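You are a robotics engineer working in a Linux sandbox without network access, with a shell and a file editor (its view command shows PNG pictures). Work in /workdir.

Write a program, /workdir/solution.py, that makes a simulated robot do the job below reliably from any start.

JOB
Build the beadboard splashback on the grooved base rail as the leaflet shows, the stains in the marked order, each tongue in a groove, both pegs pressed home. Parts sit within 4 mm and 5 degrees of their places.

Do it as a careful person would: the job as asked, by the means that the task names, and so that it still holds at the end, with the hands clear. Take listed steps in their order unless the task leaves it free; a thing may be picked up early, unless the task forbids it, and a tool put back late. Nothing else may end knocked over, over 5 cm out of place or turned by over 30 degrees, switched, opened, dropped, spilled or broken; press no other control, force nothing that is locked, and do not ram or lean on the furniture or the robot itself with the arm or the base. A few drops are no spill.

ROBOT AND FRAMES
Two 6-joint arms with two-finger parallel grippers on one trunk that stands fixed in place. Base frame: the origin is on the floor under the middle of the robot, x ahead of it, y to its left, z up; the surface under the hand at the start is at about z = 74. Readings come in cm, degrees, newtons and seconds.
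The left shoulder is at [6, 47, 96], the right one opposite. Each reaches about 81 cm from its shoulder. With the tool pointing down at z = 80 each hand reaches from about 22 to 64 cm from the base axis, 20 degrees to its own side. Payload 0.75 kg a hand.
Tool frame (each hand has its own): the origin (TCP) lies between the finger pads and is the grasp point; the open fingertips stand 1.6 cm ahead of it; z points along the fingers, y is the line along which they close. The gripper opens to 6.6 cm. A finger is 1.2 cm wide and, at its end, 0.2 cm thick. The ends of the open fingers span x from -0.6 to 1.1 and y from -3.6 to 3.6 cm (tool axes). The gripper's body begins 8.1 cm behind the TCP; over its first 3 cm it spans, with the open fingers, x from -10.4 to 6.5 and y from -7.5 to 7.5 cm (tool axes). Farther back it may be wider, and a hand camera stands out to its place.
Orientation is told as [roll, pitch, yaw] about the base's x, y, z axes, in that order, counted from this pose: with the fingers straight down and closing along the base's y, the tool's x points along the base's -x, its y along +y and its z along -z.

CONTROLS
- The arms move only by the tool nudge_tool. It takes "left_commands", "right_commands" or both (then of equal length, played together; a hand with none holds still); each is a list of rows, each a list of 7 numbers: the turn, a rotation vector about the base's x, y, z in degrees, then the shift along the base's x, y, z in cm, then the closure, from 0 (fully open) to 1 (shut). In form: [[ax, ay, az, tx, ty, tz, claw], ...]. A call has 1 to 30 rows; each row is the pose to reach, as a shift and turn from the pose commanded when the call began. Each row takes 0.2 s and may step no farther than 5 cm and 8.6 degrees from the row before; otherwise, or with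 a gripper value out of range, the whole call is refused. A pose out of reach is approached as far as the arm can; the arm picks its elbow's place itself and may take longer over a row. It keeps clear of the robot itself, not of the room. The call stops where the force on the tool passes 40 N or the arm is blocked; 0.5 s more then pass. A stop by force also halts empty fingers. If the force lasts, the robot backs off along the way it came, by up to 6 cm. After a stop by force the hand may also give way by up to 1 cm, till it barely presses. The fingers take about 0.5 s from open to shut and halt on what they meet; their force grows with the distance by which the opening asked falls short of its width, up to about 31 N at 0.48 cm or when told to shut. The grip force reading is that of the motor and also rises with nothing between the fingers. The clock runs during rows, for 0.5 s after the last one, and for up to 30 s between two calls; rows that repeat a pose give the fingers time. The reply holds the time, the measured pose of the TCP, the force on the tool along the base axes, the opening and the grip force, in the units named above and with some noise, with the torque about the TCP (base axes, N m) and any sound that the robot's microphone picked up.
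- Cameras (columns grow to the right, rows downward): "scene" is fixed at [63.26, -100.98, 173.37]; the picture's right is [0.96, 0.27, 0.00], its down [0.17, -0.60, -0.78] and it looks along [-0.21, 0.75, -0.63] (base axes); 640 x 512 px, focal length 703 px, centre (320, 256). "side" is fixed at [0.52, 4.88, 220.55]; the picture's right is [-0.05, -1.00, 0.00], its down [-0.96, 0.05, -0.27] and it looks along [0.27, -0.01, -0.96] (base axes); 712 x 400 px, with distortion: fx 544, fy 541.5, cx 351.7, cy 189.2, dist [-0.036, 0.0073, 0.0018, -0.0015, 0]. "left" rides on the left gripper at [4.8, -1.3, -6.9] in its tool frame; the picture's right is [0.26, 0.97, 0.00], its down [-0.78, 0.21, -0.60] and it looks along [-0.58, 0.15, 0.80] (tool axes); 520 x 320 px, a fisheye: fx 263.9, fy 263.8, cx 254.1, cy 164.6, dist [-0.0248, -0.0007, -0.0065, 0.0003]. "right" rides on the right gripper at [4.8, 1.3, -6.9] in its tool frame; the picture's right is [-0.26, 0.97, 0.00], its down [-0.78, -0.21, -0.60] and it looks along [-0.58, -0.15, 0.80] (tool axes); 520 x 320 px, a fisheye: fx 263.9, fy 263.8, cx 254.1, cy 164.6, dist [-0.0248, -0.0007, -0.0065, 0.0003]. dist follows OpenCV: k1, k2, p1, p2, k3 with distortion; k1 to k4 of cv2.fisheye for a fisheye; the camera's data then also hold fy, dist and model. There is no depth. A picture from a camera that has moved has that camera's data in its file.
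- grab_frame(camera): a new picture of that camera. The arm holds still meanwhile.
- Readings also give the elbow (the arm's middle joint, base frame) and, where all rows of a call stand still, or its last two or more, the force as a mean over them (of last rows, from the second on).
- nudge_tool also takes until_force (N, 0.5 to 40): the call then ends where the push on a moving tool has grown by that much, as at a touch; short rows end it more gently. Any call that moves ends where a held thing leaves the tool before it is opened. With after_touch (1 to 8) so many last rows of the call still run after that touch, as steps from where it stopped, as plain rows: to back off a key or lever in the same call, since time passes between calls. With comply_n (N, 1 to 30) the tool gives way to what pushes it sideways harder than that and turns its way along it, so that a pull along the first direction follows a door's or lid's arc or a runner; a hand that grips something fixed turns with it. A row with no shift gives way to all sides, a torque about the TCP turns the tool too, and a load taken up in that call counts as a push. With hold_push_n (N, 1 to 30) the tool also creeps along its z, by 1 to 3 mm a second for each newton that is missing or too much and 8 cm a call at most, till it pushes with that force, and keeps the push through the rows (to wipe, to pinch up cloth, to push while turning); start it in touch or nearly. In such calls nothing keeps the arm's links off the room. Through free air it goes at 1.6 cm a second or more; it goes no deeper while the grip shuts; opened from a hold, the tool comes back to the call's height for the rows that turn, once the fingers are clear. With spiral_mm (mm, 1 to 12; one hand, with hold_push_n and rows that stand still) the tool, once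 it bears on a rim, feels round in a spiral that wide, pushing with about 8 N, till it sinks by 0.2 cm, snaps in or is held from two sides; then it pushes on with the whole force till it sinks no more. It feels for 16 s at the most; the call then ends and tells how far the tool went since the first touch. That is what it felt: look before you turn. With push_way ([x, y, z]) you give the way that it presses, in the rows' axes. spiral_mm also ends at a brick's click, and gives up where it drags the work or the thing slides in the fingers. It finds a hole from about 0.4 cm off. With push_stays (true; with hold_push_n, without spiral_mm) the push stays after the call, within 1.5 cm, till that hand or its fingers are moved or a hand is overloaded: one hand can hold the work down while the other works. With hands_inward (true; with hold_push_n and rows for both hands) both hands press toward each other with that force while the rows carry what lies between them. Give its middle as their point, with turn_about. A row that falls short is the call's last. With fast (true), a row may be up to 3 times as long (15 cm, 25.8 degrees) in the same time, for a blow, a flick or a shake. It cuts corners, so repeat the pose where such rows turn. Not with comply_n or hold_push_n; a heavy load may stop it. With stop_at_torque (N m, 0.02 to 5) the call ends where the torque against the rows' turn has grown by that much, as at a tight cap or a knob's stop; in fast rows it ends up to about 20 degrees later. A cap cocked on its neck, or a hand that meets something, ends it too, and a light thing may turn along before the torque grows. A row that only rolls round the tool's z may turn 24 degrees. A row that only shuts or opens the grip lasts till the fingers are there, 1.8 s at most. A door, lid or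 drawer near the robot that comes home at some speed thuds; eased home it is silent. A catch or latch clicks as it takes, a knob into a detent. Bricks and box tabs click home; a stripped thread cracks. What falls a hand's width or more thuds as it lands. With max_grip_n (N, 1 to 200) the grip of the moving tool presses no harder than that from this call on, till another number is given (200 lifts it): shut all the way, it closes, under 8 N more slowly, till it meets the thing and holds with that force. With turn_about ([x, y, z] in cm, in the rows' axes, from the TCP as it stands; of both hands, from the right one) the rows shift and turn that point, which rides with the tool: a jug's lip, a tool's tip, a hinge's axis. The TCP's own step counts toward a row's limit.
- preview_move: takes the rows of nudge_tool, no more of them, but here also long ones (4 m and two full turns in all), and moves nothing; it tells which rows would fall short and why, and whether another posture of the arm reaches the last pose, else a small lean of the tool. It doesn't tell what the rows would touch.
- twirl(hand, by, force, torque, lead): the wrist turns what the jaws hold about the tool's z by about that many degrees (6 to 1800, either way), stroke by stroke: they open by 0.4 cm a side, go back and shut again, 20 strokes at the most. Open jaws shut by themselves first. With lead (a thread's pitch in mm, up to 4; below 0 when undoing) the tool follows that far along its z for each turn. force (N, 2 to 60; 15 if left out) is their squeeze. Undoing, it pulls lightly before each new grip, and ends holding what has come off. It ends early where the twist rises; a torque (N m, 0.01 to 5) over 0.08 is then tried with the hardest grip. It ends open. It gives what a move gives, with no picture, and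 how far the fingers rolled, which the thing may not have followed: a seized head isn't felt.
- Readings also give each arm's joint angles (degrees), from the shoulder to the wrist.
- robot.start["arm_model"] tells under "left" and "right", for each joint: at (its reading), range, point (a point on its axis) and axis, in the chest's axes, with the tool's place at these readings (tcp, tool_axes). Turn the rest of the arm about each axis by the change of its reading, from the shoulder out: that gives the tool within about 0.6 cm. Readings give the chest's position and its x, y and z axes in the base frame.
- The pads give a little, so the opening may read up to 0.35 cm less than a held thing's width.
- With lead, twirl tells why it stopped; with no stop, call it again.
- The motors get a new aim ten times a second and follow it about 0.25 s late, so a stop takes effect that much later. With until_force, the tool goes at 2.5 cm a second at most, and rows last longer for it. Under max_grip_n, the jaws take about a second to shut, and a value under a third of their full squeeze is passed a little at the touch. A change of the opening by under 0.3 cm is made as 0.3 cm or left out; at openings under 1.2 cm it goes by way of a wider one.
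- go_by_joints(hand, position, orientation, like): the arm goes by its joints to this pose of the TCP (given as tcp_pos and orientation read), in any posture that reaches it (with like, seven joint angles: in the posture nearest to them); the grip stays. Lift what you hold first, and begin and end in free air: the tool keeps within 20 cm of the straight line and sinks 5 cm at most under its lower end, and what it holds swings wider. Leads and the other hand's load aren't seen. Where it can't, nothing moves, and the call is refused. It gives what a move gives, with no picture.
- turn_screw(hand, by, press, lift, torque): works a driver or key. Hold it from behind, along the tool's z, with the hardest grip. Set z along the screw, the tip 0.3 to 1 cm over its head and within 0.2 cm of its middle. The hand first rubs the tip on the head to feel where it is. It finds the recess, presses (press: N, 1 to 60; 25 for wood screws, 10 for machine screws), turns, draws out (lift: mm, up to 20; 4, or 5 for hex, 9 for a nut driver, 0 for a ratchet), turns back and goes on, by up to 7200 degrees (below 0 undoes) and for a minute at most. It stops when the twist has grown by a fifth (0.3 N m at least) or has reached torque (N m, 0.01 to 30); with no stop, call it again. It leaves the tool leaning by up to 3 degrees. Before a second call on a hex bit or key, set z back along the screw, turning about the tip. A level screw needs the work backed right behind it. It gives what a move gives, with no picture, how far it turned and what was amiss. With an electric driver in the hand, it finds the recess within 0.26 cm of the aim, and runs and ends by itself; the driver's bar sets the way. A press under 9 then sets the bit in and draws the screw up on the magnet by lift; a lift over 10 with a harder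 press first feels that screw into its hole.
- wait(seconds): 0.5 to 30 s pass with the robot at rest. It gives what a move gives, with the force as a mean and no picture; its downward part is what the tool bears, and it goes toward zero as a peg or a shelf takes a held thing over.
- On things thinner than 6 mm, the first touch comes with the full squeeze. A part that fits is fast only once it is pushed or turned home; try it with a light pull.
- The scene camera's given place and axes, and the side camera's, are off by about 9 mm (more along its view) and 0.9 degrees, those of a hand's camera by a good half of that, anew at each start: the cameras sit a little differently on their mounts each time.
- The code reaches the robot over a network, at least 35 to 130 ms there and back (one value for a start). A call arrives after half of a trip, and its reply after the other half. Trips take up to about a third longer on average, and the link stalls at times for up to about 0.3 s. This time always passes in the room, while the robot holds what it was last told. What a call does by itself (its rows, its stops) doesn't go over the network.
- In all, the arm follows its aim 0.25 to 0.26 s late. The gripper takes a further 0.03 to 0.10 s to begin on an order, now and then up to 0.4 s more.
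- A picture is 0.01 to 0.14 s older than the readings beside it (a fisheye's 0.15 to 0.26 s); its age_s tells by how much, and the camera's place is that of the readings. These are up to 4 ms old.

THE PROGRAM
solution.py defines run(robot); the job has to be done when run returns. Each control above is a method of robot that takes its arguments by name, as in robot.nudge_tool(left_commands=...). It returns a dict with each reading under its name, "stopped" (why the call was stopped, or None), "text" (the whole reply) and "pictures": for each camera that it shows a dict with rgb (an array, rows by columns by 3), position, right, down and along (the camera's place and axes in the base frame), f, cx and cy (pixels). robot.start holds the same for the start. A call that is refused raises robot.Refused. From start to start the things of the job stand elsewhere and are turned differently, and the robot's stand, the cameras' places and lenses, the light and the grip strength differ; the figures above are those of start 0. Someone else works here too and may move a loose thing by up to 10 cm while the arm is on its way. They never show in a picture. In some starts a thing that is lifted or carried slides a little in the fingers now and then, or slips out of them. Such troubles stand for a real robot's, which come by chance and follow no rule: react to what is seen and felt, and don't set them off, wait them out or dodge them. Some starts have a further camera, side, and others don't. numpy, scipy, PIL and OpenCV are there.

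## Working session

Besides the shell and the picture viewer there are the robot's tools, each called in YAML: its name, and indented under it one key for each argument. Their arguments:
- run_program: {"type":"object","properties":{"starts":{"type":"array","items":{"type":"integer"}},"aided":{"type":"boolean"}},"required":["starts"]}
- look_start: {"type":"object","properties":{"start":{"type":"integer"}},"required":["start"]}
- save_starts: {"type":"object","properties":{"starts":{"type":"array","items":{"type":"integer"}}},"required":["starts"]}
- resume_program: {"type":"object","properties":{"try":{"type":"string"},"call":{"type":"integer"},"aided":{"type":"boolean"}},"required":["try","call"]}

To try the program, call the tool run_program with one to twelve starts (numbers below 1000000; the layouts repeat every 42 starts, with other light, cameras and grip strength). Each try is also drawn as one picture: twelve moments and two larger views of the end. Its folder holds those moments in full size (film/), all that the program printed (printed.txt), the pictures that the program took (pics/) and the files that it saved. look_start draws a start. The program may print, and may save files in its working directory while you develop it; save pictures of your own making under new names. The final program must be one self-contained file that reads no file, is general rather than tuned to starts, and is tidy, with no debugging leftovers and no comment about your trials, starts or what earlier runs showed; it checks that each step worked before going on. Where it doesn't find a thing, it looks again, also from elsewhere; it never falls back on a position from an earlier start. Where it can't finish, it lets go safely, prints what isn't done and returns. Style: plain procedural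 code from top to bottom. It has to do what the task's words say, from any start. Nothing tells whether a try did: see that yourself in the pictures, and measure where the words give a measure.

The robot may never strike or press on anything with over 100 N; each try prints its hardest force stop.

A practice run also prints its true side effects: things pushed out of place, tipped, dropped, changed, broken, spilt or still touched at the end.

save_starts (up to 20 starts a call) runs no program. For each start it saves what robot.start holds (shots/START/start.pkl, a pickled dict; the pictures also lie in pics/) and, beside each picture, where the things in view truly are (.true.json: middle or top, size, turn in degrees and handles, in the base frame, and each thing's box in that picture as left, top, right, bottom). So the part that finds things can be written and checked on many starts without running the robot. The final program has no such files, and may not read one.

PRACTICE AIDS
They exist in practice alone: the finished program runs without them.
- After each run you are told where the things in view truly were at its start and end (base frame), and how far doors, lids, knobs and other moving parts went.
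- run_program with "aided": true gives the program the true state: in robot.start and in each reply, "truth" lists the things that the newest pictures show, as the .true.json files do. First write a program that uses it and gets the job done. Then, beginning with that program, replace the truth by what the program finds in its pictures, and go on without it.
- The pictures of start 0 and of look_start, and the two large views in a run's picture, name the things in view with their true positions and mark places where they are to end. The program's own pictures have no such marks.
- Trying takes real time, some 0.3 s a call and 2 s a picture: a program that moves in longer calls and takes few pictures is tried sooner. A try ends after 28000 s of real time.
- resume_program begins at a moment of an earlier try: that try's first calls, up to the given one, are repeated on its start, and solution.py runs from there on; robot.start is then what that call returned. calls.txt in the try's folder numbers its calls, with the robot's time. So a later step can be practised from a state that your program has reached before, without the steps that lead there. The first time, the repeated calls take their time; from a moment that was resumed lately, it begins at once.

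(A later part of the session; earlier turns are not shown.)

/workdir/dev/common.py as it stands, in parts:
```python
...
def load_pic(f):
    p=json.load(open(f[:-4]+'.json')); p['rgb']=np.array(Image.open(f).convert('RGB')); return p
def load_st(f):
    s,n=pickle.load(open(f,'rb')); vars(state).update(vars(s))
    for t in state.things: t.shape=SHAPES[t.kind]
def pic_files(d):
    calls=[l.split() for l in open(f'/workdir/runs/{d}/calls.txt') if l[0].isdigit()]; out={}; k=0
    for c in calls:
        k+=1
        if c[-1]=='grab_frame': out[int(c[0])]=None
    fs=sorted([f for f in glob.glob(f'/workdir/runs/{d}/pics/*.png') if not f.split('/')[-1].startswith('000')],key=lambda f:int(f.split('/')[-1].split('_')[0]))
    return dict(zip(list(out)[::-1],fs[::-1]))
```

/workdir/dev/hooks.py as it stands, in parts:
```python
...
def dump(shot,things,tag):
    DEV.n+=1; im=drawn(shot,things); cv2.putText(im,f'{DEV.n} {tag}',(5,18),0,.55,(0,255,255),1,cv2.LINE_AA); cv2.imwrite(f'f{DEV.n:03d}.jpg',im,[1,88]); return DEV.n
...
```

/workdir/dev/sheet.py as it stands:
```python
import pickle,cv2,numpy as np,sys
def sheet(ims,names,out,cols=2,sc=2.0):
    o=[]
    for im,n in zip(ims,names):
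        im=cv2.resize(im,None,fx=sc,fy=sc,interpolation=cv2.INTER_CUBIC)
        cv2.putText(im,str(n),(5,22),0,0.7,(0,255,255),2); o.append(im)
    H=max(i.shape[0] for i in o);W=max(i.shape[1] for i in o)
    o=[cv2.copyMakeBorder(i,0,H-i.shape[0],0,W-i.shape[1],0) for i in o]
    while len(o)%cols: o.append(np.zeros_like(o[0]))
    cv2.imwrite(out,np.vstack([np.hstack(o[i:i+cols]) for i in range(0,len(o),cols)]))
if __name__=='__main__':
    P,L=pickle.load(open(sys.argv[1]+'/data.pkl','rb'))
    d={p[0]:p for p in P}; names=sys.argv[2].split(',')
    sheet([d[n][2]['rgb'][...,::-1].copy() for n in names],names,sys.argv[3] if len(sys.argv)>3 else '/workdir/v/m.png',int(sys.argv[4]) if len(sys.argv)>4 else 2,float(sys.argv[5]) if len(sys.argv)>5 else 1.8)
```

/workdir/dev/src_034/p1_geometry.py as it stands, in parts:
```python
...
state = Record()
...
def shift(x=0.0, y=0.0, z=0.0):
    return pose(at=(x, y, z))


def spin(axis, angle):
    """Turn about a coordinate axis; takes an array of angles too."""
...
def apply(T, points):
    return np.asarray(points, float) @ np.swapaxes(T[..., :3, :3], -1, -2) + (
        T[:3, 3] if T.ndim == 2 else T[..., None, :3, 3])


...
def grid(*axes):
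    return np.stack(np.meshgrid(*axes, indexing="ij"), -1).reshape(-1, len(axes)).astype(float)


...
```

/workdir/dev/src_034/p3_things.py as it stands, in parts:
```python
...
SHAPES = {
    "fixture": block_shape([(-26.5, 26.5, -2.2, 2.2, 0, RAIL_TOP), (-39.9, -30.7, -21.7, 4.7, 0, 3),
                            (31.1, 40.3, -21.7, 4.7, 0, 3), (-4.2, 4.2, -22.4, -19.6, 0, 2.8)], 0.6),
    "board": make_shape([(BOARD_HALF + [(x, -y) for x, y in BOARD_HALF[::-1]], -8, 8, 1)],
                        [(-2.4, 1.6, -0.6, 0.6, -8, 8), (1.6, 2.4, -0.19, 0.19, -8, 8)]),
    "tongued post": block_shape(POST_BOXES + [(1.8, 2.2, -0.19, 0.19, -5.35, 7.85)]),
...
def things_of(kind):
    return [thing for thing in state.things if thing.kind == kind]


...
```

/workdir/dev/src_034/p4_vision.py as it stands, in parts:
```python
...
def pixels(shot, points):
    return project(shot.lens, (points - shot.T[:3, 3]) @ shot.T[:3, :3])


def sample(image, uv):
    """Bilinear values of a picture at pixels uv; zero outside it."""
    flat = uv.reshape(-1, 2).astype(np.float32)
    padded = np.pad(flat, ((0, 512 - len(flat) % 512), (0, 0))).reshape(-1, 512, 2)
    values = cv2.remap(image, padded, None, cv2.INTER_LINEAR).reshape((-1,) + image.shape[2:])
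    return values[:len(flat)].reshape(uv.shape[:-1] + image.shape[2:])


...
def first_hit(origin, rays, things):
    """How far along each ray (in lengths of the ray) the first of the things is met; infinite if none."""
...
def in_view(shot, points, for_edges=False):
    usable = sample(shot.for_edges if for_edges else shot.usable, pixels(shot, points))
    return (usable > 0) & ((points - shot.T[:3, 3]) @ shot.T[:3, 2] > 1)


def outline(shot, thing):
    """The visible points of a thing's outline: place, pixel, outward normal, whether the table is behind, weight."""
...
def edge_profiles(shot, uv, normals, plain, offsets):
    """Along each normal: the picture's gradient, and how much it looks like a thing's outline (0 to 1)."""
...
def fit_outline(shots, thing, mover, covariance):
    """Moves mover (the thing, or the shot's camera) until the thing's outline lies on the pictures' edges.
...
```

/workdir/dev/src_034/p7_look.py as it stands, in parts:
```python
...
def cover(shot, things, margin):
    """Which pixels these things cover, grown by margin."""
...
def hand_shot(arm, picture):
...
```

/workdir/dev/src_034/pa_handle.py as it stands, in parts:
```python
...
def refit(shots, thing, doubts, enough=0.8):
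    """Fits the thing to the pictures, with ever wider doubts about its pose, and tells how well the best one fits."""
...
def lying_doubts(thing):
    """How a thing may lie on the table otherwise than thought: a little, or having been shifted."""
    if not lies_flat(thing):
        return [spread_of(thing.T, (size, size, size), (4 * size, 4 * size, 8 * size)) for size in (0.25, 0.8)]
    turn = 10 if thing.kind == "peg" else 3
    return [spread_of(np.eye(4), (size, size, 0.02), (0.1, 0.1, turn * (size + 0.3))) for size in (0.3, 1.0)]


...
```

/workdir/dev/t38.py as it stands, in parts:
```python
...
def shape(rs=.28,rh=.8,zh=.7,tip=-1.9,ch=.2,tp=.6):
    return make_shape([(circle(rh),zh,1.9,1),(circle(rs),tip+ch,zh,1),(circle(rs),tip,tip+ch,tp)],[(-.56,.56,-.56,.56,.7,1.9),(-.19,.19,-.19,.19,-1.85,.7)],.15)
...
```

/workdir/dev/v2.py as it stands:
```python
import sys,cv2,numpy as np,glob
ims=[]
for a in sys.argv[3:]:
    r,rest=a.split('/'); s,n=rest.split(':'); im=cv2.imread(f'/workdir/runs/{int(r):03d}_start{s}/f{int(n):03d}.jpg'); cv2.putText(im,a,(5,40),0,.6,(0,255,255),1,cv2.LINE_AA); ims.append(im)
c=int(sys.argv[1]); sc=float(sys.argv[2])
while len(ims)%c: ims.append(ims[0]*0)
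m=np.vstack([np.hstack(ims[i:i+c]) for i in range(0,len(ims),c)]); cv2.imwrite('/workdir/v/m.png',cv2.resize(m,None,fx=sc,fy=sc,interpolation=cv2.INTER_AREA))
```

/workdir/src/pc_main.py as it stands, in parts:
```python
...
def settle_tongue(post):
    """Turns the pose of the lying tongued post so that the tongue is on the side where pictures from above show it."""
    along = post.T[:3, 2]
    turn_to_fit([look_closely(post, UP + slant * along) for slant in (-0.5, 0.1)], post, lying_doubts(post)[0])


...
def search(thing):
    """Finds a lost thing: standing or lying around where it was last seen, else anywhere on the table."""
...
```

View /workdir/v/m.png

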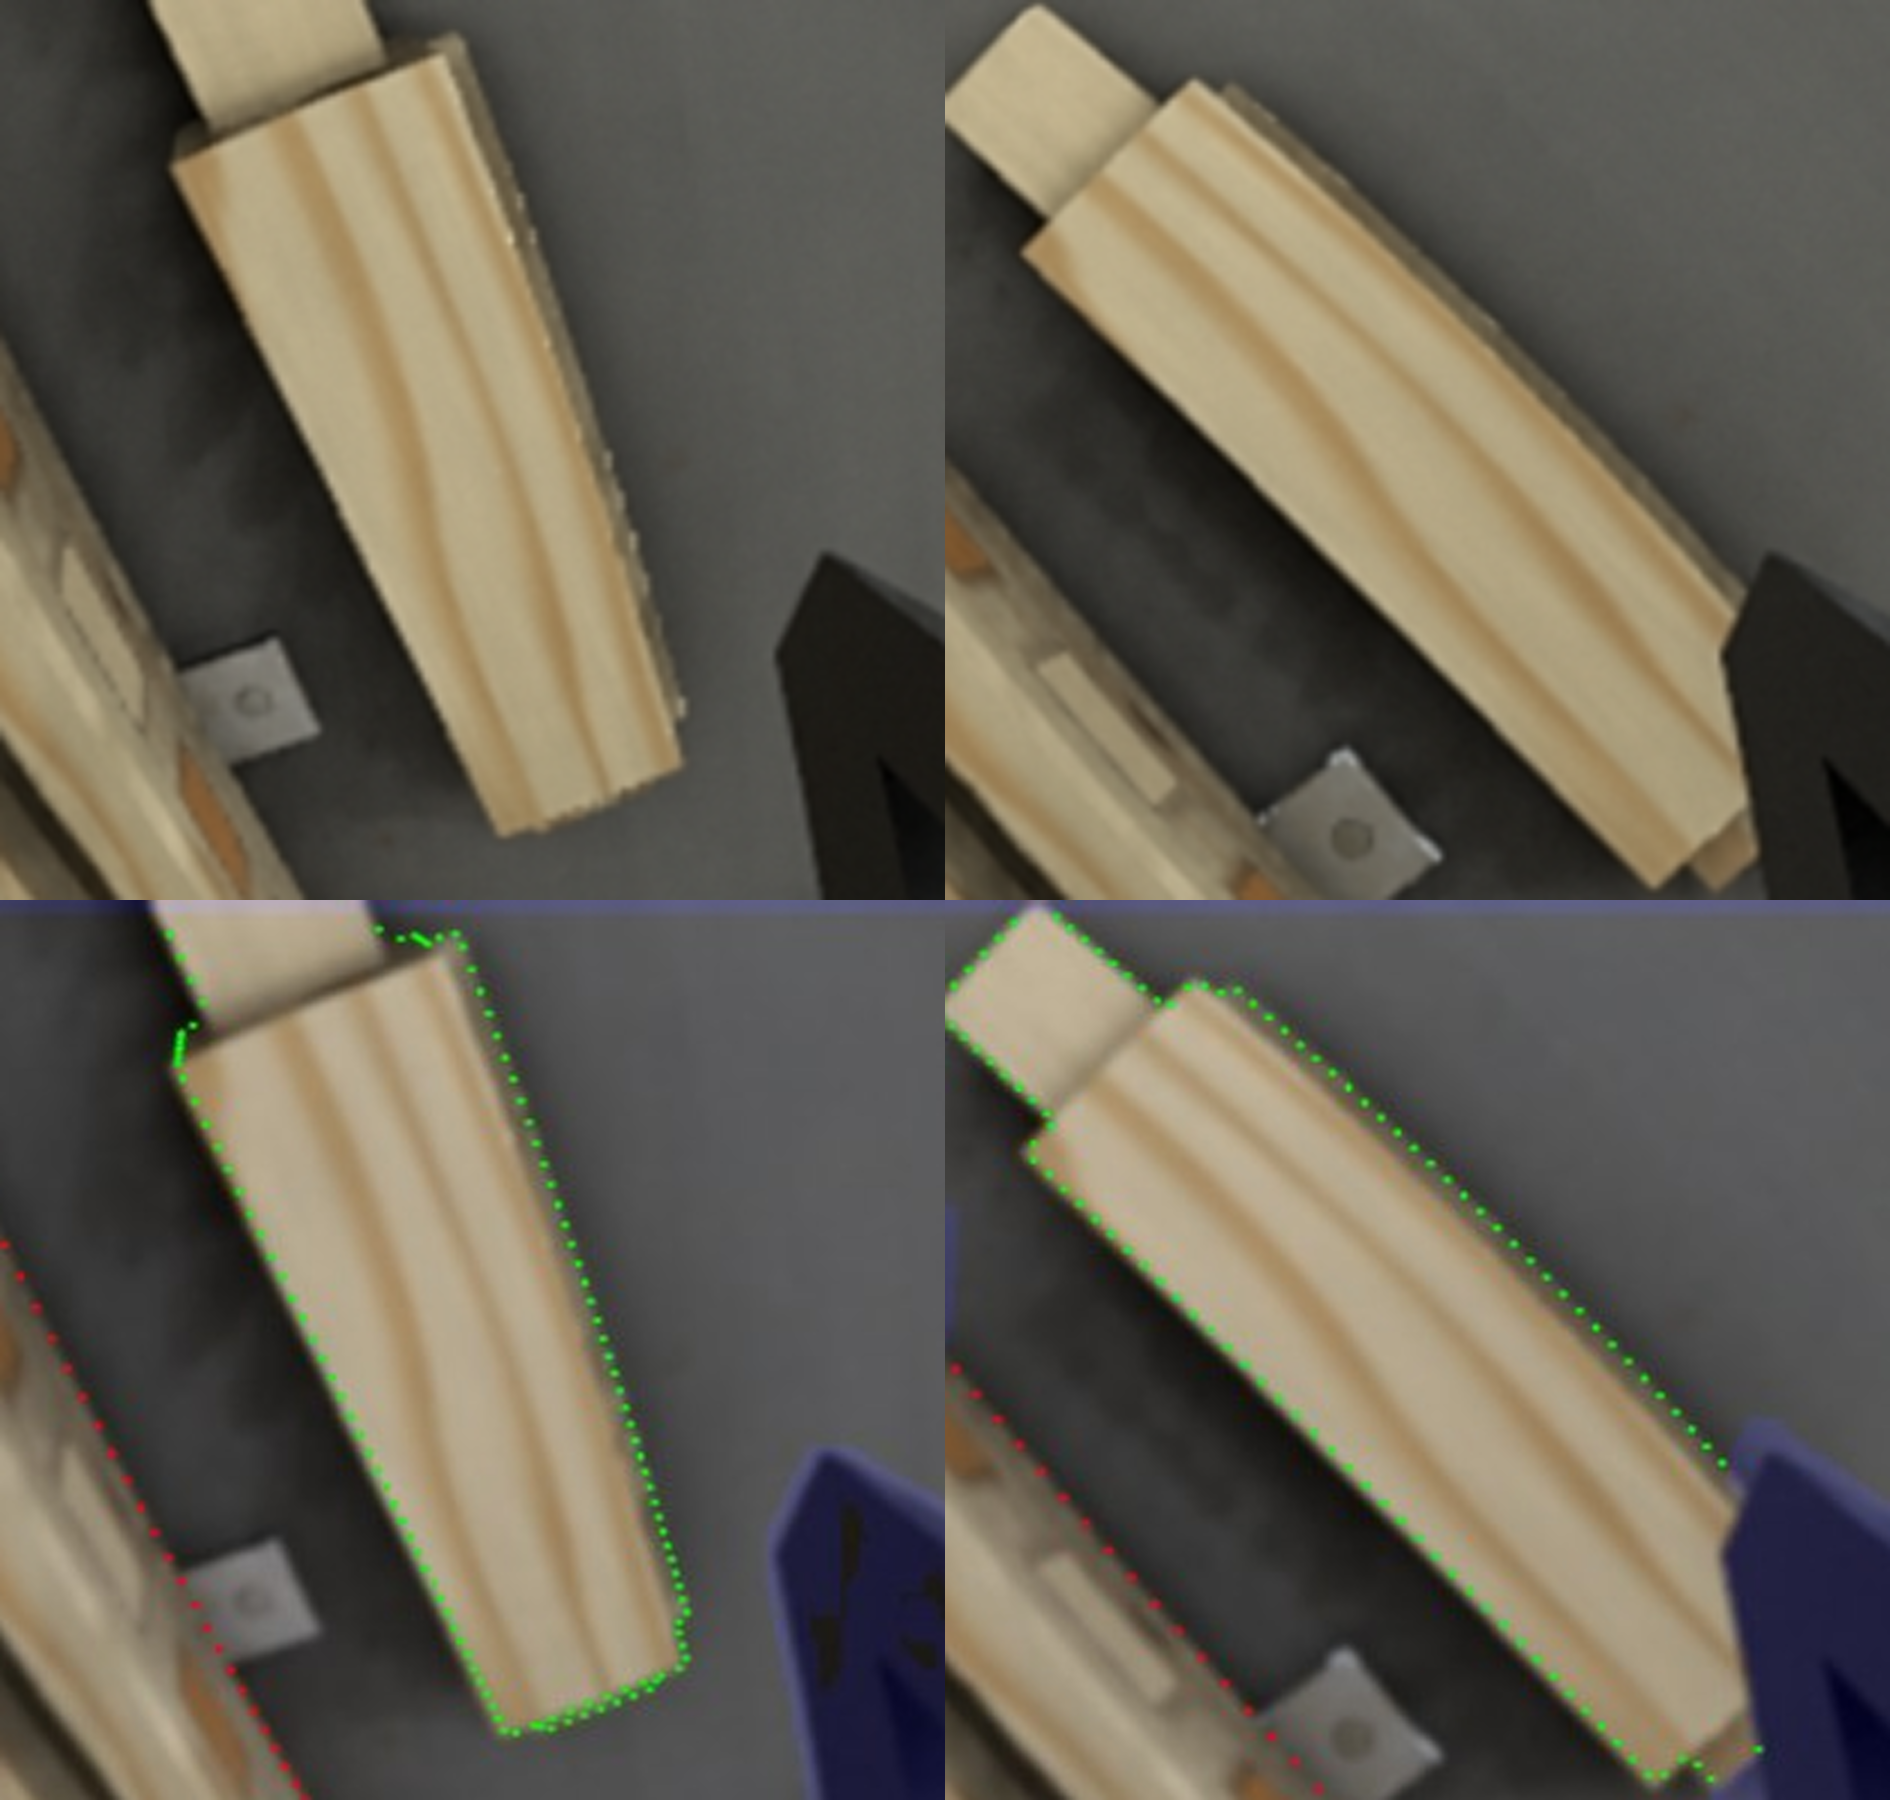

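```bash
cd /workdir; cat > dev/tong1.py <<'EOF'
exec(open('/workdir/dev/common.py').read())
import re,os
data=[]
for d in sorted(glob.glob('/workdir/runs/0[23]*_start*')):
    if not os.path.exists(d+'/log.txt'): continue
    txt=open(d+'/log.txt').read()
    m=re.search(r' c(\d+)\] saved (s\d+)\n[^\n]*> settle_tongue(.*?) c(\d+)\] turned (\w+)',txt,re.S)
    if not m or '!!' in m.group(3): continue
    name=os.path.basename(d)
    try:
        load_st(f'{d}/{m.group(2)}.pkl'); p=pic_files(name)
        ks=sorted(k for k in p if int(m.group(1))<k<=int(m.group(4)))
        shots=[]
        for k in ks:
            arm=state.arms['right' in os.path.basename(p[k])]; arm.width=6.6
            shots.append(hand_shot(arm,load_pic(p[k])))
    except Exception as e: print(name,type(e),e); continue
    if len(shots)!=2: continue
    turned=(m.group(5)=='True')!=(name=='035_start236')
    data.append((name,pickle.dumps(state),shots,turned))
pickle.dump(data,open('/tmp/tong.pkl','wb')); print(len(data),[n[:3]+n[9:] for n,*_ in data if _[-1]])
EOF
time python3 dev/tong1.py 2>&1 | tail -8
```

```text
87 ['0265']
real	0m27.363s
user	0m23.429s
sys	0m4.261s
```

```bash
cd /workdir; cat runs/035_start207/log.txt | cut -c1-200 | awk -F'[[s]' '$2>=1085 && $2<=1260' | grep -v "  wood\|  shut" | head -50; echo; cat runs/035_start208/log.txt | cut -c1-220 | awk -F'[[s]' '$2>=1270 && $2<=2060' | grep -v "  shut\|  press" | head -110
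```

```text
[1088s c425]   rub 0.7391556140372846 5.182254087116634
[1105s c431] fit board panel [136] 0.87 L73 [-0.07  0.02 -0.   -0.16 -0.03 -0.  ]
[1105s c431] inspect board [ 0.08 -0.    0.16]
[1105s c431] saved s17
[1105s c431] > stand_post grooved post@[ 16.4 -19.7   1.3] 1
[1126s c433] > pick_up right grooved post@[ 16.4 -19.7   1.3] .
[1134s c437] GONE peg@[ 21.  -25.9   0.8] 137
[1134s c437] fit grooved post table [138] 0.99 L96 [-0.07  0.02  0.13 -0.01 -0.14  0.01]
[1134s c437]   !! pick_up Setback the peg is no longer where it was ['pick_up:1610', 'close_on:1565', 'confirm:1537']
[1134s c437] > recover
[1134s c437] > search grooved post@[ 16.5 -19.8   1.3]
[1156s c445] find grooved post@[ 16.4 -19.8   1.3] True [-0.  1. -0.] [139]
[1156s c445] > settle_groove grooved post@[ 16.4 -19.8   1.3]
[1177s c447] fit grooved post table [140] 0.97 L123 [ 0.02 -0.   -0.04  0.01  0.3   0.  ]
[1177s c447]   !! settle_groove Setback the peg is no longer where it was ['settle_groove:2309', 'look_closely:2300', 'confirm:1537']
[1177s c447] > recover
[1177s c447] > search grooved post@[ 16.4 -19.8   1.3]
[1193s c453] find grooved post@[ 16.4 -19.8   1.3] True [-0.  1.  0.] [141]
[1193s c453] > settle_groove grooved post@[ 16.4 -19.8   1.3]
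[1213s c455] fit grooved post table [142] 0.96 L123 [ 0.03 -0.01 -0.01  0.01  0.17 -0.  ]
[1213s c455]   !! settle_groove Setback the peg is no longer where it was ['settle_groove:2309', 'look_closely:2300', 'confirm:1537']
[1213s c455] > recover
[1213s c455] > search grooved post@[ 16.4 -19.8   1.3]
[1229s c461] find grooved post@[ 16.4 -19.8   1.3] True [-0.  1. -0.] [143]
[1229s c461] > settle_groove grooved post@[ 16.4 -19.8   1.3]
[1250s c463] fit grooved post table [144] 0.94 L120 [ 0.03 -0.   -0.03  0.01  0.14  0.  ]
[1250s c463]   !! settle_groove Setback the peg is no longer where it was ['settle_groove:2309', 'look_closely:2300', 'confirm:1537']
[1250s c463] > recover
[1250s c463] > search grooved post@[ 16.4 -19.8   1.3]

[1291s c480] fit grooved post hand [101, 102] 0.88 L139 [ 0.21  0.08 -0.35  0.3   0.73  0.06]
[1302s c486]   follow True [ 0.1   0.07  0.24 -0.04 -0.3   0.4 ] [3.2 1.3 5.7]
[1302s c487] fit grooved post hand [103] 0.91 L35 [ 0.03 -0.01 -0.03 -0.04 -0.38 -0.03]
[1307s c490] fit grooved post panel [104] 0.84 L50 [-0.07 -0.   -0.02  0.02 -0.14  0.  ]
[1307s c490]   wood grooved post None 0.84 0.95 6922
[1307s c490] inspect grooved post [ 0.07 -0.02  0.14]
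[1307s c490] saved s18
[1307s c490] > put_cap cap@[ -0.4 -14.3   1.1]
[1307s c490] > take_cap cap@[ -0.4 -14.3   1.1]
[1320s c492] > pick_up left+right cap@[ -0.4 -14.3   1.1] .
[1335s c498] fit cap table [105, 106] 0.70 L104 [-0.02 -0.01 -0.01  0.   -0.01  0.03]
[1335s c498] fit cap table [107, 108] 0.70 L104 [-0.02 -0.01 -0.01  0.   -0.01  0.03]
[1349s c504] STOP stopped in row 12 (right hand): the held thing left the tool; the commanded [[24.0, 26.0, 0.0, 71.0, 9.0, 78.0, 110.0], [28.0, 33.0, 0.0, 62.0, 17.0, 76.0, 114.0]]
[1349s c504]   !! put_cap Setback the cap slipped out of the fingers ['put_cap:1921', 'lower_cap:1906', 'move_thing:1689', 'straight:883', 'glide:2646', 'glide:844', 'send:822']
[1349s c504] > recover
[1352s c506] > search cap@[ 0.  -3.5 22.2]
[1375s c514] find cap@[ -2.8 -10.2   1. ] True [-0. -0.  1.] [109]
[1387s c516] > put_cap cap@[ -2.8 -10.2   1. ]
[1387s c516] > take_cap cap@[ -2.8 -10.2   1. ]
[1387s c516] > pick_up left+right cap@[ -2.8 -10.2   1. ] .
[1398s c521] fit cap table [110, 111] 0.80 L223 [-0.01  0.03 -0.02  0.01  0.05 -0.08]
[1412s c529] fit cap hand [112, 113] 0.95 L149 [ 0.02 -0.09 -0.21  0.15 -0.15  0.12]
[1418s c532]   follow False [ 0.24 -0.1   1.21 -0.53 -0.97  0.08] [ 0.18 -0.02  1.25  0.53 -1.14  0.06] [ 6.1 -2.  13.5]
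[1419s c535] fit cap hand [114, 115] 0.94 L147 [ 0.01 -0.04 -0.1   0.08  0.31 -0.15]
[1424s c537]   follow False [ 0.15 -0.08  1.22 -0.43 -0.51 -0.14] [ 0.07  0.01  1.18  0.29 -0.39 -0.05] [-2.2  1.5  7.6]
[1425s c540] fit cap hand [116, 117] 0.94 L147 [ 0.01 -0.04 -0.    0.09  0.02 -0.14]
[1430s c542]   follow False [ 0.23 -0.15  1.23 -0.5  -0.25  0.03] [ 0.18 -0.06  1.09 -0.   -0.23 -0.02] [ 7.3 -2.4 11.9]
[1432s c545] fit cap hand [118, 119] 0.89 L149 [ 0.01  0.01 -0.08  0.05  0.24  0.02]
[1438s c548]   follow False [ 0.24 -0.04  1.15 -0.31 -0.94  0.08] [ 0.2   0.07  1.24  0.57 -0.84  0.2 ] [ 4.9 -0.2 15.7]
[1439s c551] fit cap hand [120, 121] 0.93 L147 [ 0.01  0.    0.02  0.02 -0.03  0.  ]
[1445s c554]   follow False [ 0.23 -0.06  1.17 -0.34 -0.92  0.01] [ 0.22  0.01  1.33  0.91 -1.    0.14] [ 5.9 -2.4 14.6]
[1461s c563] fit cap panel [122, 123] 0.54 L276 [-0.02 -0.    0.12 -0.09 -0.    0.01]
[1461s c563] fit cap panel [124, 125] 0.93 L269 [ 0.87 -0.06  1.04  2.54  0.    0.02]
[1461s c563]   wood cap None 0.93 0.95 21622
[1461s c563] inspect cap [0.87 1.04 2.54]
[1461s c563] > press_down cap@[-0.9  0.1 19.7] . 18
[1470s c566]   come_up right -0.02 [11.3  8.   2.3]
[1486s c576] fit cap panel [126, 127] 0.95 L267 [-0.27  0.11 -0.24 -1.83  0.02  0.09]
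[1486s c576]   wood cap None 0.95 0.95 22238
[1486s c576] inspect cap [0.61 0.8  0.72]
[1486s c576] > press_down cap@[-0.6 -0.1 19.5] . 18
[1494s c579]   come_up right 0.35 [2.7 2.4 3.6]
[1510s c589] fit cap panel [128, 129] 0.15 L270 [-0.15 -0.01  0.11  0.18 -0.43 -0.01]
[1510s c589] fit cap panel [130, 131] 0.44 L269 [-0.21 -0.06  0.72  1.88 -0.    0.08]
[1510s c589]   wood cap None 0.00 0.34 21437
[1510s c589]   !! put_cap Setback the cap is not to be seen in its place ['put_cap:1924', 'inspect:2607', 'inspect:1755']
[1510s c589] > recover
[1510s c589] > search cap@[-0.  -0.  18.7]
[1525s c594] fit cap panel [132, 133] 0.09 L233 [ 0.    0.01 -0.07 -0.01  0.08  0.  ]
[1525s c594] fit cap panel [134, 135] 0.24 L218 [ 0.04  0.01 -1.49  0.52 -3.27 -0.21]
[1525s c594]   wood cap None 0.00 0.73 21683
[1543s c601] find cap@[-0.  -0.  18.7] False [-0.  0.  1.] [136]
[1598s c626] find cap@[-0.1 -4.5  1.2] True [-0.01  0.    1.  ] [137]
[1606s c627] > put_cap cap@[-0.1 -4.5  1.2]
[1606s c627] > take_cap cap@[-0.1 -4.5  1.2]
[1606s c627] > park_cap cap@[-0.1 -4.5  1.2]
[1606s c627] > lay_down cap@[-0.1 -4.5  1.2] . .
[1606s c627] > drag_clear cap@[-0.1 -4.5  1.2]
[1629s c631]   come_up left 0.71 [ 1.3 -0.5  7.2]
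[1635s c634] > search cap@[-0.1 -7.5  1.2]
[1651s c642] find cap@[ 2.  -6.5  1.1] True [0.01 0.   1.  ] [138]
[1651s c642] > pick_up left cap@[ 2.  -6.5  1.1] .
[1674s c647] fit cap table [139] 0.90 L114 [-0.   -0.02 -0.01  0.03 -0.02 -0.06]
[1711s c660] fit cap table [140] 0.44 L115 [ 0.02  0.16 -0.    0.   -0.01 -0.13]
[1711s c660] fit cap table [141] 0.48 L116 [-0.94  0.17 -0.01  0.    0.01 -0.12]
[1711s c660] > search cap@[ -3.4 -15.2   1.2]
[1736s c670] find cap@[ -5.6 -15.3   1.1] True [-0. -0.  1.] [142]
[1746s c671] > pick_up left+right cap@[ -5.6 -15.3   1.1] .
[1756s c677] fit cap table [143, 144] 0.94 L211 [-0.    0.03 -0.01  0.    0.   -0.06]
[1772s c685] fit cap hand [145, 146] 0.81 L133 [-0.01 -0.17 -0.28  0.17  0.83 -0.12]
[1776s c687]   follow False [ 0.28 -0.08  1.25 -0.1  -0.66  0.19] [ 0.21  0.04  0.88  0.2  -0.42  0.06] [ 8.8 -2.7 12. ]
[1777s c690] fit cap hand [147, 148] 0.83 L134 [-0.    0.01  0.14 -0.07 -0.38  0.03]
[1782s c692]   follow False [ 0.15 -0.08  1.34 -0.35 -0.88  0.28] [ 0.07  0.04  1.06  0.17 -0.67  0.13] [10.1 -4.2 10.1]
[1783s c695] fit cap hand [149, 150] 0.83 L133 [ 0.01  0.03 -0.02 -0.02  0.06  0.08]
[1788s c697]   follow False [ 0.23  0.02  1.23 -0.1  -0.37  0.03] [ 0.17  0.07  0.79  0.   -0.23  0.01] [ 8.9 -4.6 11.1]
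[1789s c700] fit cap hand [151, 152] 0.84 L136 [-0.01 -0.02  0.06 -0.04 -0.18 -0.04]
[1794s c702]   follow False [ 0.22  0.04  1.25 -0.12 -0.81  0.04] [ 0.19  0.16  1.46  0.49 -1.02  0.08] [ 9.6 -5.2 10.4]
[1795s c705] fit cap hand [153, 154] 0.84 L136 [-0.02 -0.04 -0.1   0.    0.24 -0.1 ]
[1800s c707]   follow False [ 0.18 -0.02  1.25 -0.18 -0.68 -0.03] [ 0.14  0.06  1.04  0.05 -0.38  0.04] [ 8.1 -5.  11.1]
[1817s c716] fit cap panel [155, 156] 0.59 L276 [-0.03 -0.08  0.54  1.19 -1.28  0.03]
[1817s c716] fit cap panel [157, 158] 0.92 L275 [-0.03 -0.09  0.61  4.2  -1.34  0.25]
[1817s c716]   wood cap None 0.92 0.93 21501
[1817s c716] inspect cap [0.1  0.61 4.42]
[1817s c716] > press_down cap@[ 0.   0.1 19.3] . 18
[1825s c719]   come_up left 0.13 [ 0.8 -1.6  3.6]
[1840s c729] fit cap panel [159, 160] 0.93 L275 [-0.03 -0.01  0.02  0.09  0.01 -0.05]
[1840s c729]   wood cap None 0.93 0.93 21322
[1840s c729] inspect cap [0.12 0.62 4.5 ]
[1840s c729] > press_down cap@[ 0.1  0.1 19.3] . 18
[1849s c732]   come_up left 0.11 [ 0.5 -0.7  3.5]
[1864s c742] fit cap panel [161, 162] 0.93 L276 [-0.01 -0.01  0.    0.13 -0.   -0.08]
[1864s c742]   wood cap None 0.93 0.92 21161
[1864s c742] inspect cap [0.13 0.63 4.62]
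[1864s c742] > press_down cap@[ 0.1  0.1 19.3] . 18
[1873s c745]   come_up left 0.08 [ 0.6 -0.1  3.5]
[1881s c750]   !! put_cap Setback the cap does not sit down on the posts ['put_cap:1930']
[1881s c750] > recover
[1890s c752] > put_cap cap@[ 0.1  0.1 19.3]
[1890s c752] > take_cap cap@[ 0.1  0.1 19.3]
[1890s c752] > pick_up left+right cap@[ 0.1  0.1 19.3] .
[1903s c758] fit cap panel [163, 164] 0.75 L155 [-0.16  0.05 -0.01  0.01 -0.05 -0.51]
[1913s c766] fit cap hand [165, 166] 0.74 L96 [-0.01 -0.14 -0.03 -0.13  0.12 -0.09]
[1913s c766] fit cap hand [167, 168] 0.75 L97 [-0.05 -0.13 -0.03 -0.06  0.11 -0.08]
[1917s c768]   follow False [ 0.02 -0.14  1.58 -0.69 -0.63 -0.08] [-0.01  0.09  0.74 -0.01 -0.29  0.02] [-0.6  0.1  7.7]
[1919s c771] fit cap hand [169, 170] 0.74 L97 [-0.01 -0.06  0.05 -0.09 -0.18 -0.15]
[1919s c771] fit cap hand [171, 172] 0.74 L99 [-0.07 -0.06  0.05 -0.13 -0.17 -0.15]
[1923s c773]   follow False [ 0.03 -0.12  1.49 -0.53 -0.4  -0.13] [ 0.05  0.11  0.79  0.15 -0.19  0.08] [ 1.  -0.8  8.1]
[1925s c776] fit cap hand [173, 174] 0.79 L100 [-0.01 -0.05  0.11 -0.13 -0.36 -0.12]
[1925s c776] fit cap hand [175, 176] 0.71 L98 [-0.03 -0.05  0.14  0.07 -0.41 -0.14]
[1929s c778]   follow False [ 0.03 -0.15  1.59 -0.73 -0.55 -0.17] [ 0.1   0.11  1.04  0.12 -0.59 -0.06] [0.2 0.9 8.5]
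```

```bash
cd /workdir; cat > dev/tong2.py <<'EOF'
exec(open('/workdir/dev/common.py').read())
data=pickle.load(open('/tmp/tong.pkl','rb'))
def contrast(shots,thing,d):
    tot=cnt=0
    for s in shots:
        _,uv,n,plain,w=outline(s,thing)
        tot+=(plain*w)@(sample(s.wood,uv-d*n)-sample(s.wood,uv+d*n)); cnt+=plain@w
    return tot/cnt
def sil(s,t):
    sc=4; m=np.zeros((s.usable.shape[0]*sc,s.usable.shape[1]*sc),np.uint8)
    return cover(s,[t],0)
R=[]
for name,st,shots,turned in data:
    vars(state).update(vars(pickle.loads(st)))
    post=things_of('tongued post')[0]; post.shape=SHAPES['tongued post']
    for s in shots: refit([s],post,lying_doubts(post))
    T0=post.T; doubt=lying_doubts(post)[0]; out=[]; ms=[]
    for T in (T0,T0@shift(.2)@spin(2,np.pi)):
        post.T=T; sh=fit_outline(shots,post,post,doubt).share; Tf=post.T
        row=[sh]+[contrast(shots,post,d) for d in (1.5,2,2.5)]
        best=[]
        for dx in np.arange(-.3,.31,.05):
            post.T=Tf@shift(dx); best.append([contrast(shots,post,d) for d in (1.5,2,2.5)])
        out.append(row+list(np.max(best,0)))
    out=np.array(out); 
    if turned: out=out[::-1]
    R.append((name,out))
M=np.array([o[0]-o[1] for _,o in R])
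print('margin pct\n',np.percentile(M,[0,2,5,10,50,100],axis=0))
for k in np.argsort(M[:,0])[:5]: print(R[k][0],R[k][1][0],M[k])
for k in np.argsort(M[:,5])[:5]: print(R[k][0],R[k][1][0],M[k])
EOF
time python3 dev/tong2.py; grep -h "slipped out" runs/02[2-9]_start*/log.txt runs/03[145]_start*/log.txt | grep -o "the [a-z ]* slipped" | sort | uniq -c; python3 dev/v2.py 3 0.85 35/208:105 35/208:109 35/208:110 35/208:111 35/208:124 35/208:142
```

```text
margin pct
 [[-0.   -0.05 -0.07 -0.07 -0.05 -0.05 -0.01]
 [ 0.09 -0.    0.02  0.02 -0.04 -0.03 -0.  ]
 [ 0.12  0.01  0.02  0.03 -0.01 -0.01  0.01]
 [ 0.14  0.02  0.04  0.05 -0.01  0.01  0.02]
 [ 0.19  0.06  0.08  0.11  0.05  0.07  0.07]
 [ 0.43  0.17  0.23  0.27  0.12  0.16  0.25]]
035_start236 [0.68 0.38 0.46 0.52 0.42 0.48 0.53] [-0.    0.09  0.1   0.07  0.03  0.03  0.03]
026_start5 [0.67 0.3  0.39 0.47 0.32 0.4  0.51] [ 0.02  0.01  0.02  0.03 -0.01  0.01  0.01]
031_start152 [0.63 0.19 0.21 0.21 0.26 0.27 0.28] [0.11 0.03 0.04 0.05 0.05 0.06 0.07]
028_start109 [0.9  0.14 0.21 0.29 0.29 0.34 0.37] [0.12 0.03 0.04 0.04 0.02 0.01 0.01]
034_start191 [0.87 0.4  0.54 0.68 0.44 0.56 0.72] [0.12 0.07 0.1  0.12 0.01 0.04 0.07]
026_start12 [0.91 0.31 0.47 0.65 0.42 0.5  0.65] [ 0.13  0.03  0.06  0.09 -0.05 -0.05  0.  ]
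032_start12 [0.9  0.33 0.49 0.66 0.43 0.51 0.67] [ 0.14  0.04  0.07  0.09 -0.05 -0.04  0.01]
027_start12 [0.9  0.34 0.5  0.66 0.43 0.52 0.68] [ 0.16  0.04  0.08  0.11 -0.04 -0.03  0.02]
034_start180 [0.91 0.34 0.48 0.62 0.4  0.49 0.64] [ 0.17  0.05  0.08  0.1  -0.02 -0.02  0.03]
028_start89 [0.92 0.32 0.44 0.57 0.39 0.46 0.58] [ 0.2   0.07  0.12  0.16 -0.01 -0.01  0.03]
      2 the board slipped
      1 the cap slipped
      4 the grooved post slipped
      2 the peg slipped
      1 the tongued post slipped
real	0m56.711s
user	1m23.118s
sys	0m2.163s
```

View /workdir/v/m.png

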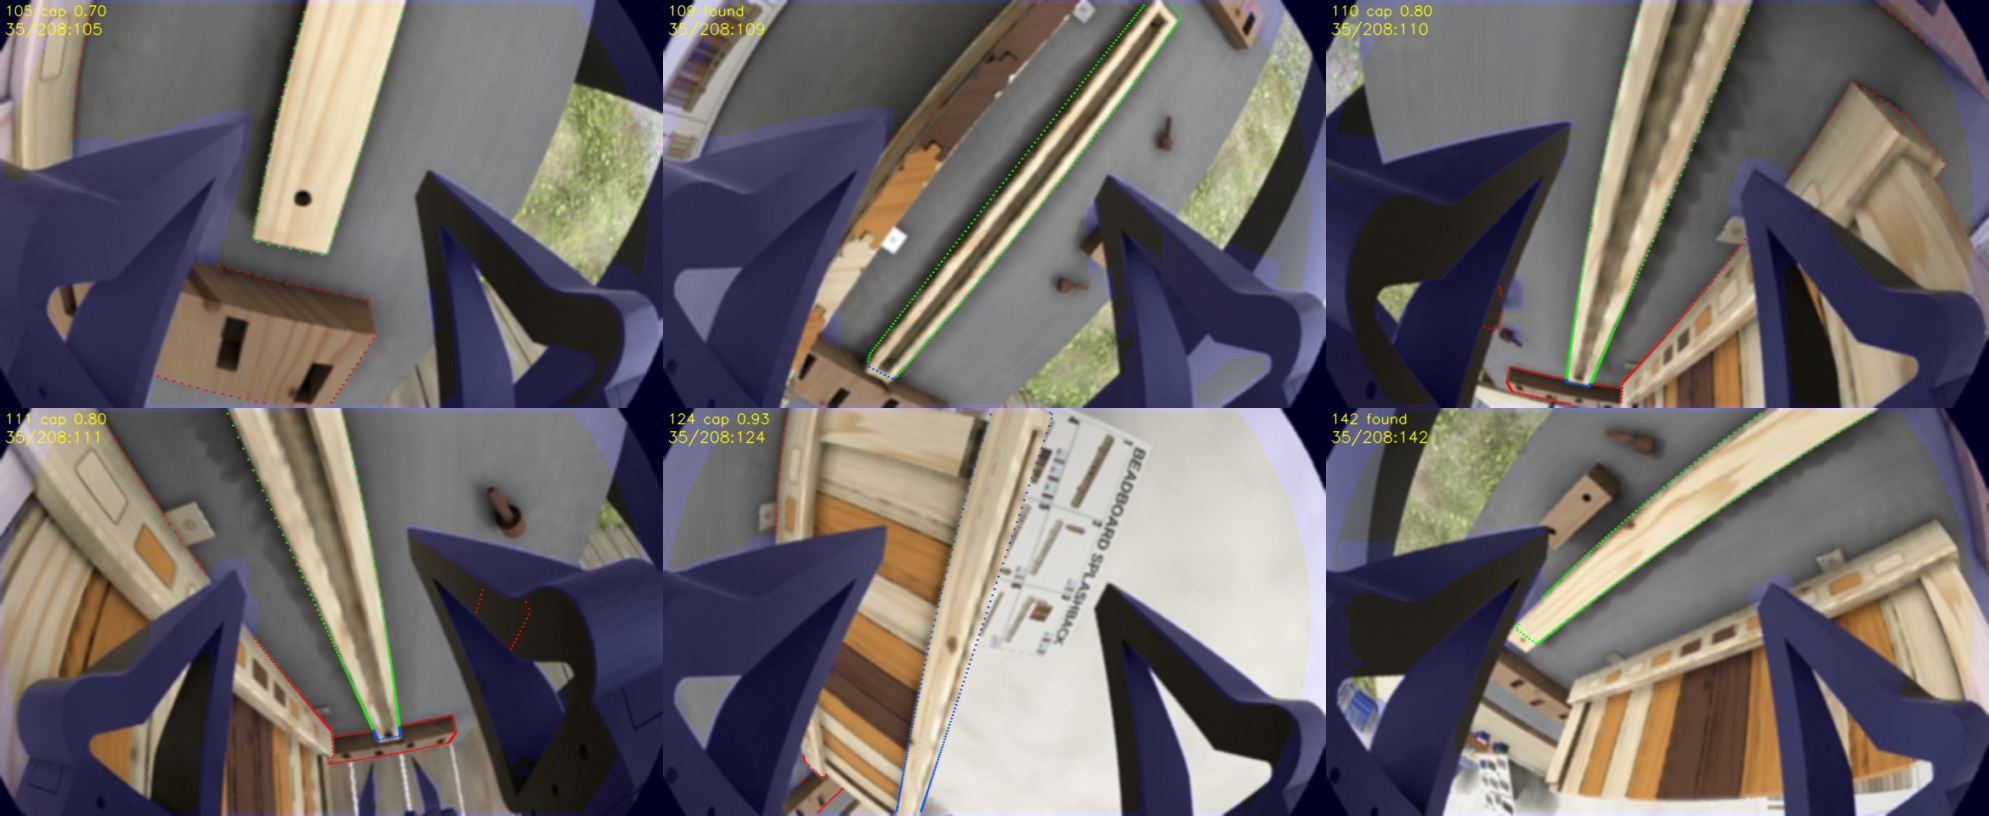

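```bash
cd /workdir; cat > dev/tong2.py <<'EOF'
exec(open('/workdir/dev/common.py').read())
data=pickle.load(open('/tmp/tong.pkl','rb'))
def like(shots,thing):
    L=[];W=[];Z=[]
    for s in shots:
        P,uv,n,plain,w=outline(s,thing)
        L.append(edge_profiles(s,uv,n,plain,np.array([-1,-.5,0,.5,1]))[1]); W.append(w); Z.append(apply(inv(thing.T),P)[:,2])
    L,W,Z=map(np.concatenate,(L,W,Z)); ten=(Z<-5.4)|(Z>7.9)
    return [W@L[:,2]/W.sum(), W@L[:,1:4].max(1)/W.sum(), W@L.max(1)/W.sum()]
def reach_out(shots,post):
    o=[]
    for side in (1,-1):
        v=[]
        for s in shots:
            rb=s.features[...,1]
            ln=[apply(post.T,grid([x*side],[y*np.sign(post.T[2,1])],np.arange(-5,7.5,.5))) for x,y in ((2.05,.19),(1.2,1.3))]
            eye=s.T[:3,3]; ok=in_view(s,ln[0])&in_view(s,ln[1])&(first_hit(eye,ln[0]-eye,[post])>1)
            if ok.sum()>4: v.append(np.median((sample(rb,pixels(s,ln[0]))/sample(rb,pixels(s,ln[1])))[ok]))
        o.append(np.mean(v) if v else np.nan)
    return o
R=[]
for name,st,shots,turned in data:
    vars(state).update(vars(pickle.loads(st)))
    post=things_of('tongued post')[0]; post.shape=SHAPES['tongued post']
    for s in shots: refit([s],post,lying_doubts(post))
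    T0=post.T; doubt=lying_doubts(post)[0]; out=[]
    for T in (T0,T0@shift(.2)@spin(2,np.pi)):
        post.T=T; sh=fit_outline(shots,post,post,doubt).share
        out.append([sh]+like(shots,post))
    out=np.array(out)
    post.T=T0; post.shape=SHAPES['grooved post']; fit_outline(shots,post,post,doubt); ro=np.array(reach_out(shots,post))
    out=np.c_[out,ro]
    if turned: out=out[::-1]
    R.append((name,out))
M=np.array([o[0]-o[1] for _,o in R])
print('margin pct\n',np.nanpercentile(M,[0,2,5,10,50,100],axis=0),np.isnan(M).sum(0))
for c in (0,2,4):
    for k in np.argsort(M[:,c])[:4]: print(c,R[k][0],R[k][1][0],M[k])
EOF
time python3 dev/tong2.py
```

```text
margin pct
 [[-0.    0.   -0.01  0.01 -2.46]
 [ 0.09  0.06  0.04  0.03 -0.6 ]
 [ 0.12  0.1   0.08  0.08 -0.58]
 [ 0.14  0.12  0.12  0.12 -0.37]
 [ 0.19  0.17  0.17  0.16  0.61]
 [ 0.43  0.34  0.3   0.24  1.68]] [0 0 0 0 0]
0 035_start236 [0.68 0.49 0.53 0.59 0.88] [-0.    0.07  0.03  0.01  0.64]
0 026_start5 [0.67 0.48 0.56 0.63 0.78] [0.02 0.04 0.04 0.03 0.58]
0 031_start152 [0.63 0.63 0.68 0.72 0.16] [ 0.11  0.13  0.13  0.13 -0.57]
0 028_start109 [0.9  0.7  0.78 0.84 1.76] [0.12 0.12 0.12 0.11 1.41]
2 031_start144 [0.85 0.56 0.63 0.72 0.84] [ 0.23  0.   -0.01  0.01  0.61]
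2 035_start236 [0.68 0.49 0.53 0.59 0.88] [-0.    0.07  0.03  0.01  0.64]
2 026_start5 [0.67 0.48 0.56 0.63 0.78] [0.02 0.04 0.04 0.03 0.58]
2 031_start148 [0.86 0.67 0.71 0.75 0.38] [ 0.26  0.1   0.07  0.06 -0.35]
4 032_start20 [ 0.93  0.76  0.82  0.87 -3.29] [ 0.2   0.15  0.15  0.15 -2.46]
4 027_start83 [0.87 0.61 0.68 0.76 0.13] [ 0.2   0.15  0.17  0.19 -0.64]
4 026_start48 [0.65 0.56 0.6  0.66 0.17] [ 0.16  0.14  0.15  0.16 -0.58]
4 027_start48 [0.65 0.56 0.6  0.66 0.16] [ 0.16  0.14  0.14  0.14 -0.58]/workdir/dev/tong2.py:18: RuntimeWarning: divide by zero encountered in divide
  if ok.sum()>4: v.append(np.median((sample(rb,pixels(s,ln[0]))/sample(rb,pixels(s,ln[1])))[ok]))
/workdir/dev/tong2.py:18: RuntimeWarning: invalid value encountered in divide
  if ok.sum()>4: v.append(np.median((sample(rb,pixels(s,ln[0]))/sample(rb,pixels(s,ln[1])))[ok]))

real	0m34.433s
user	1m0.567s
sys	0m2.957s
```

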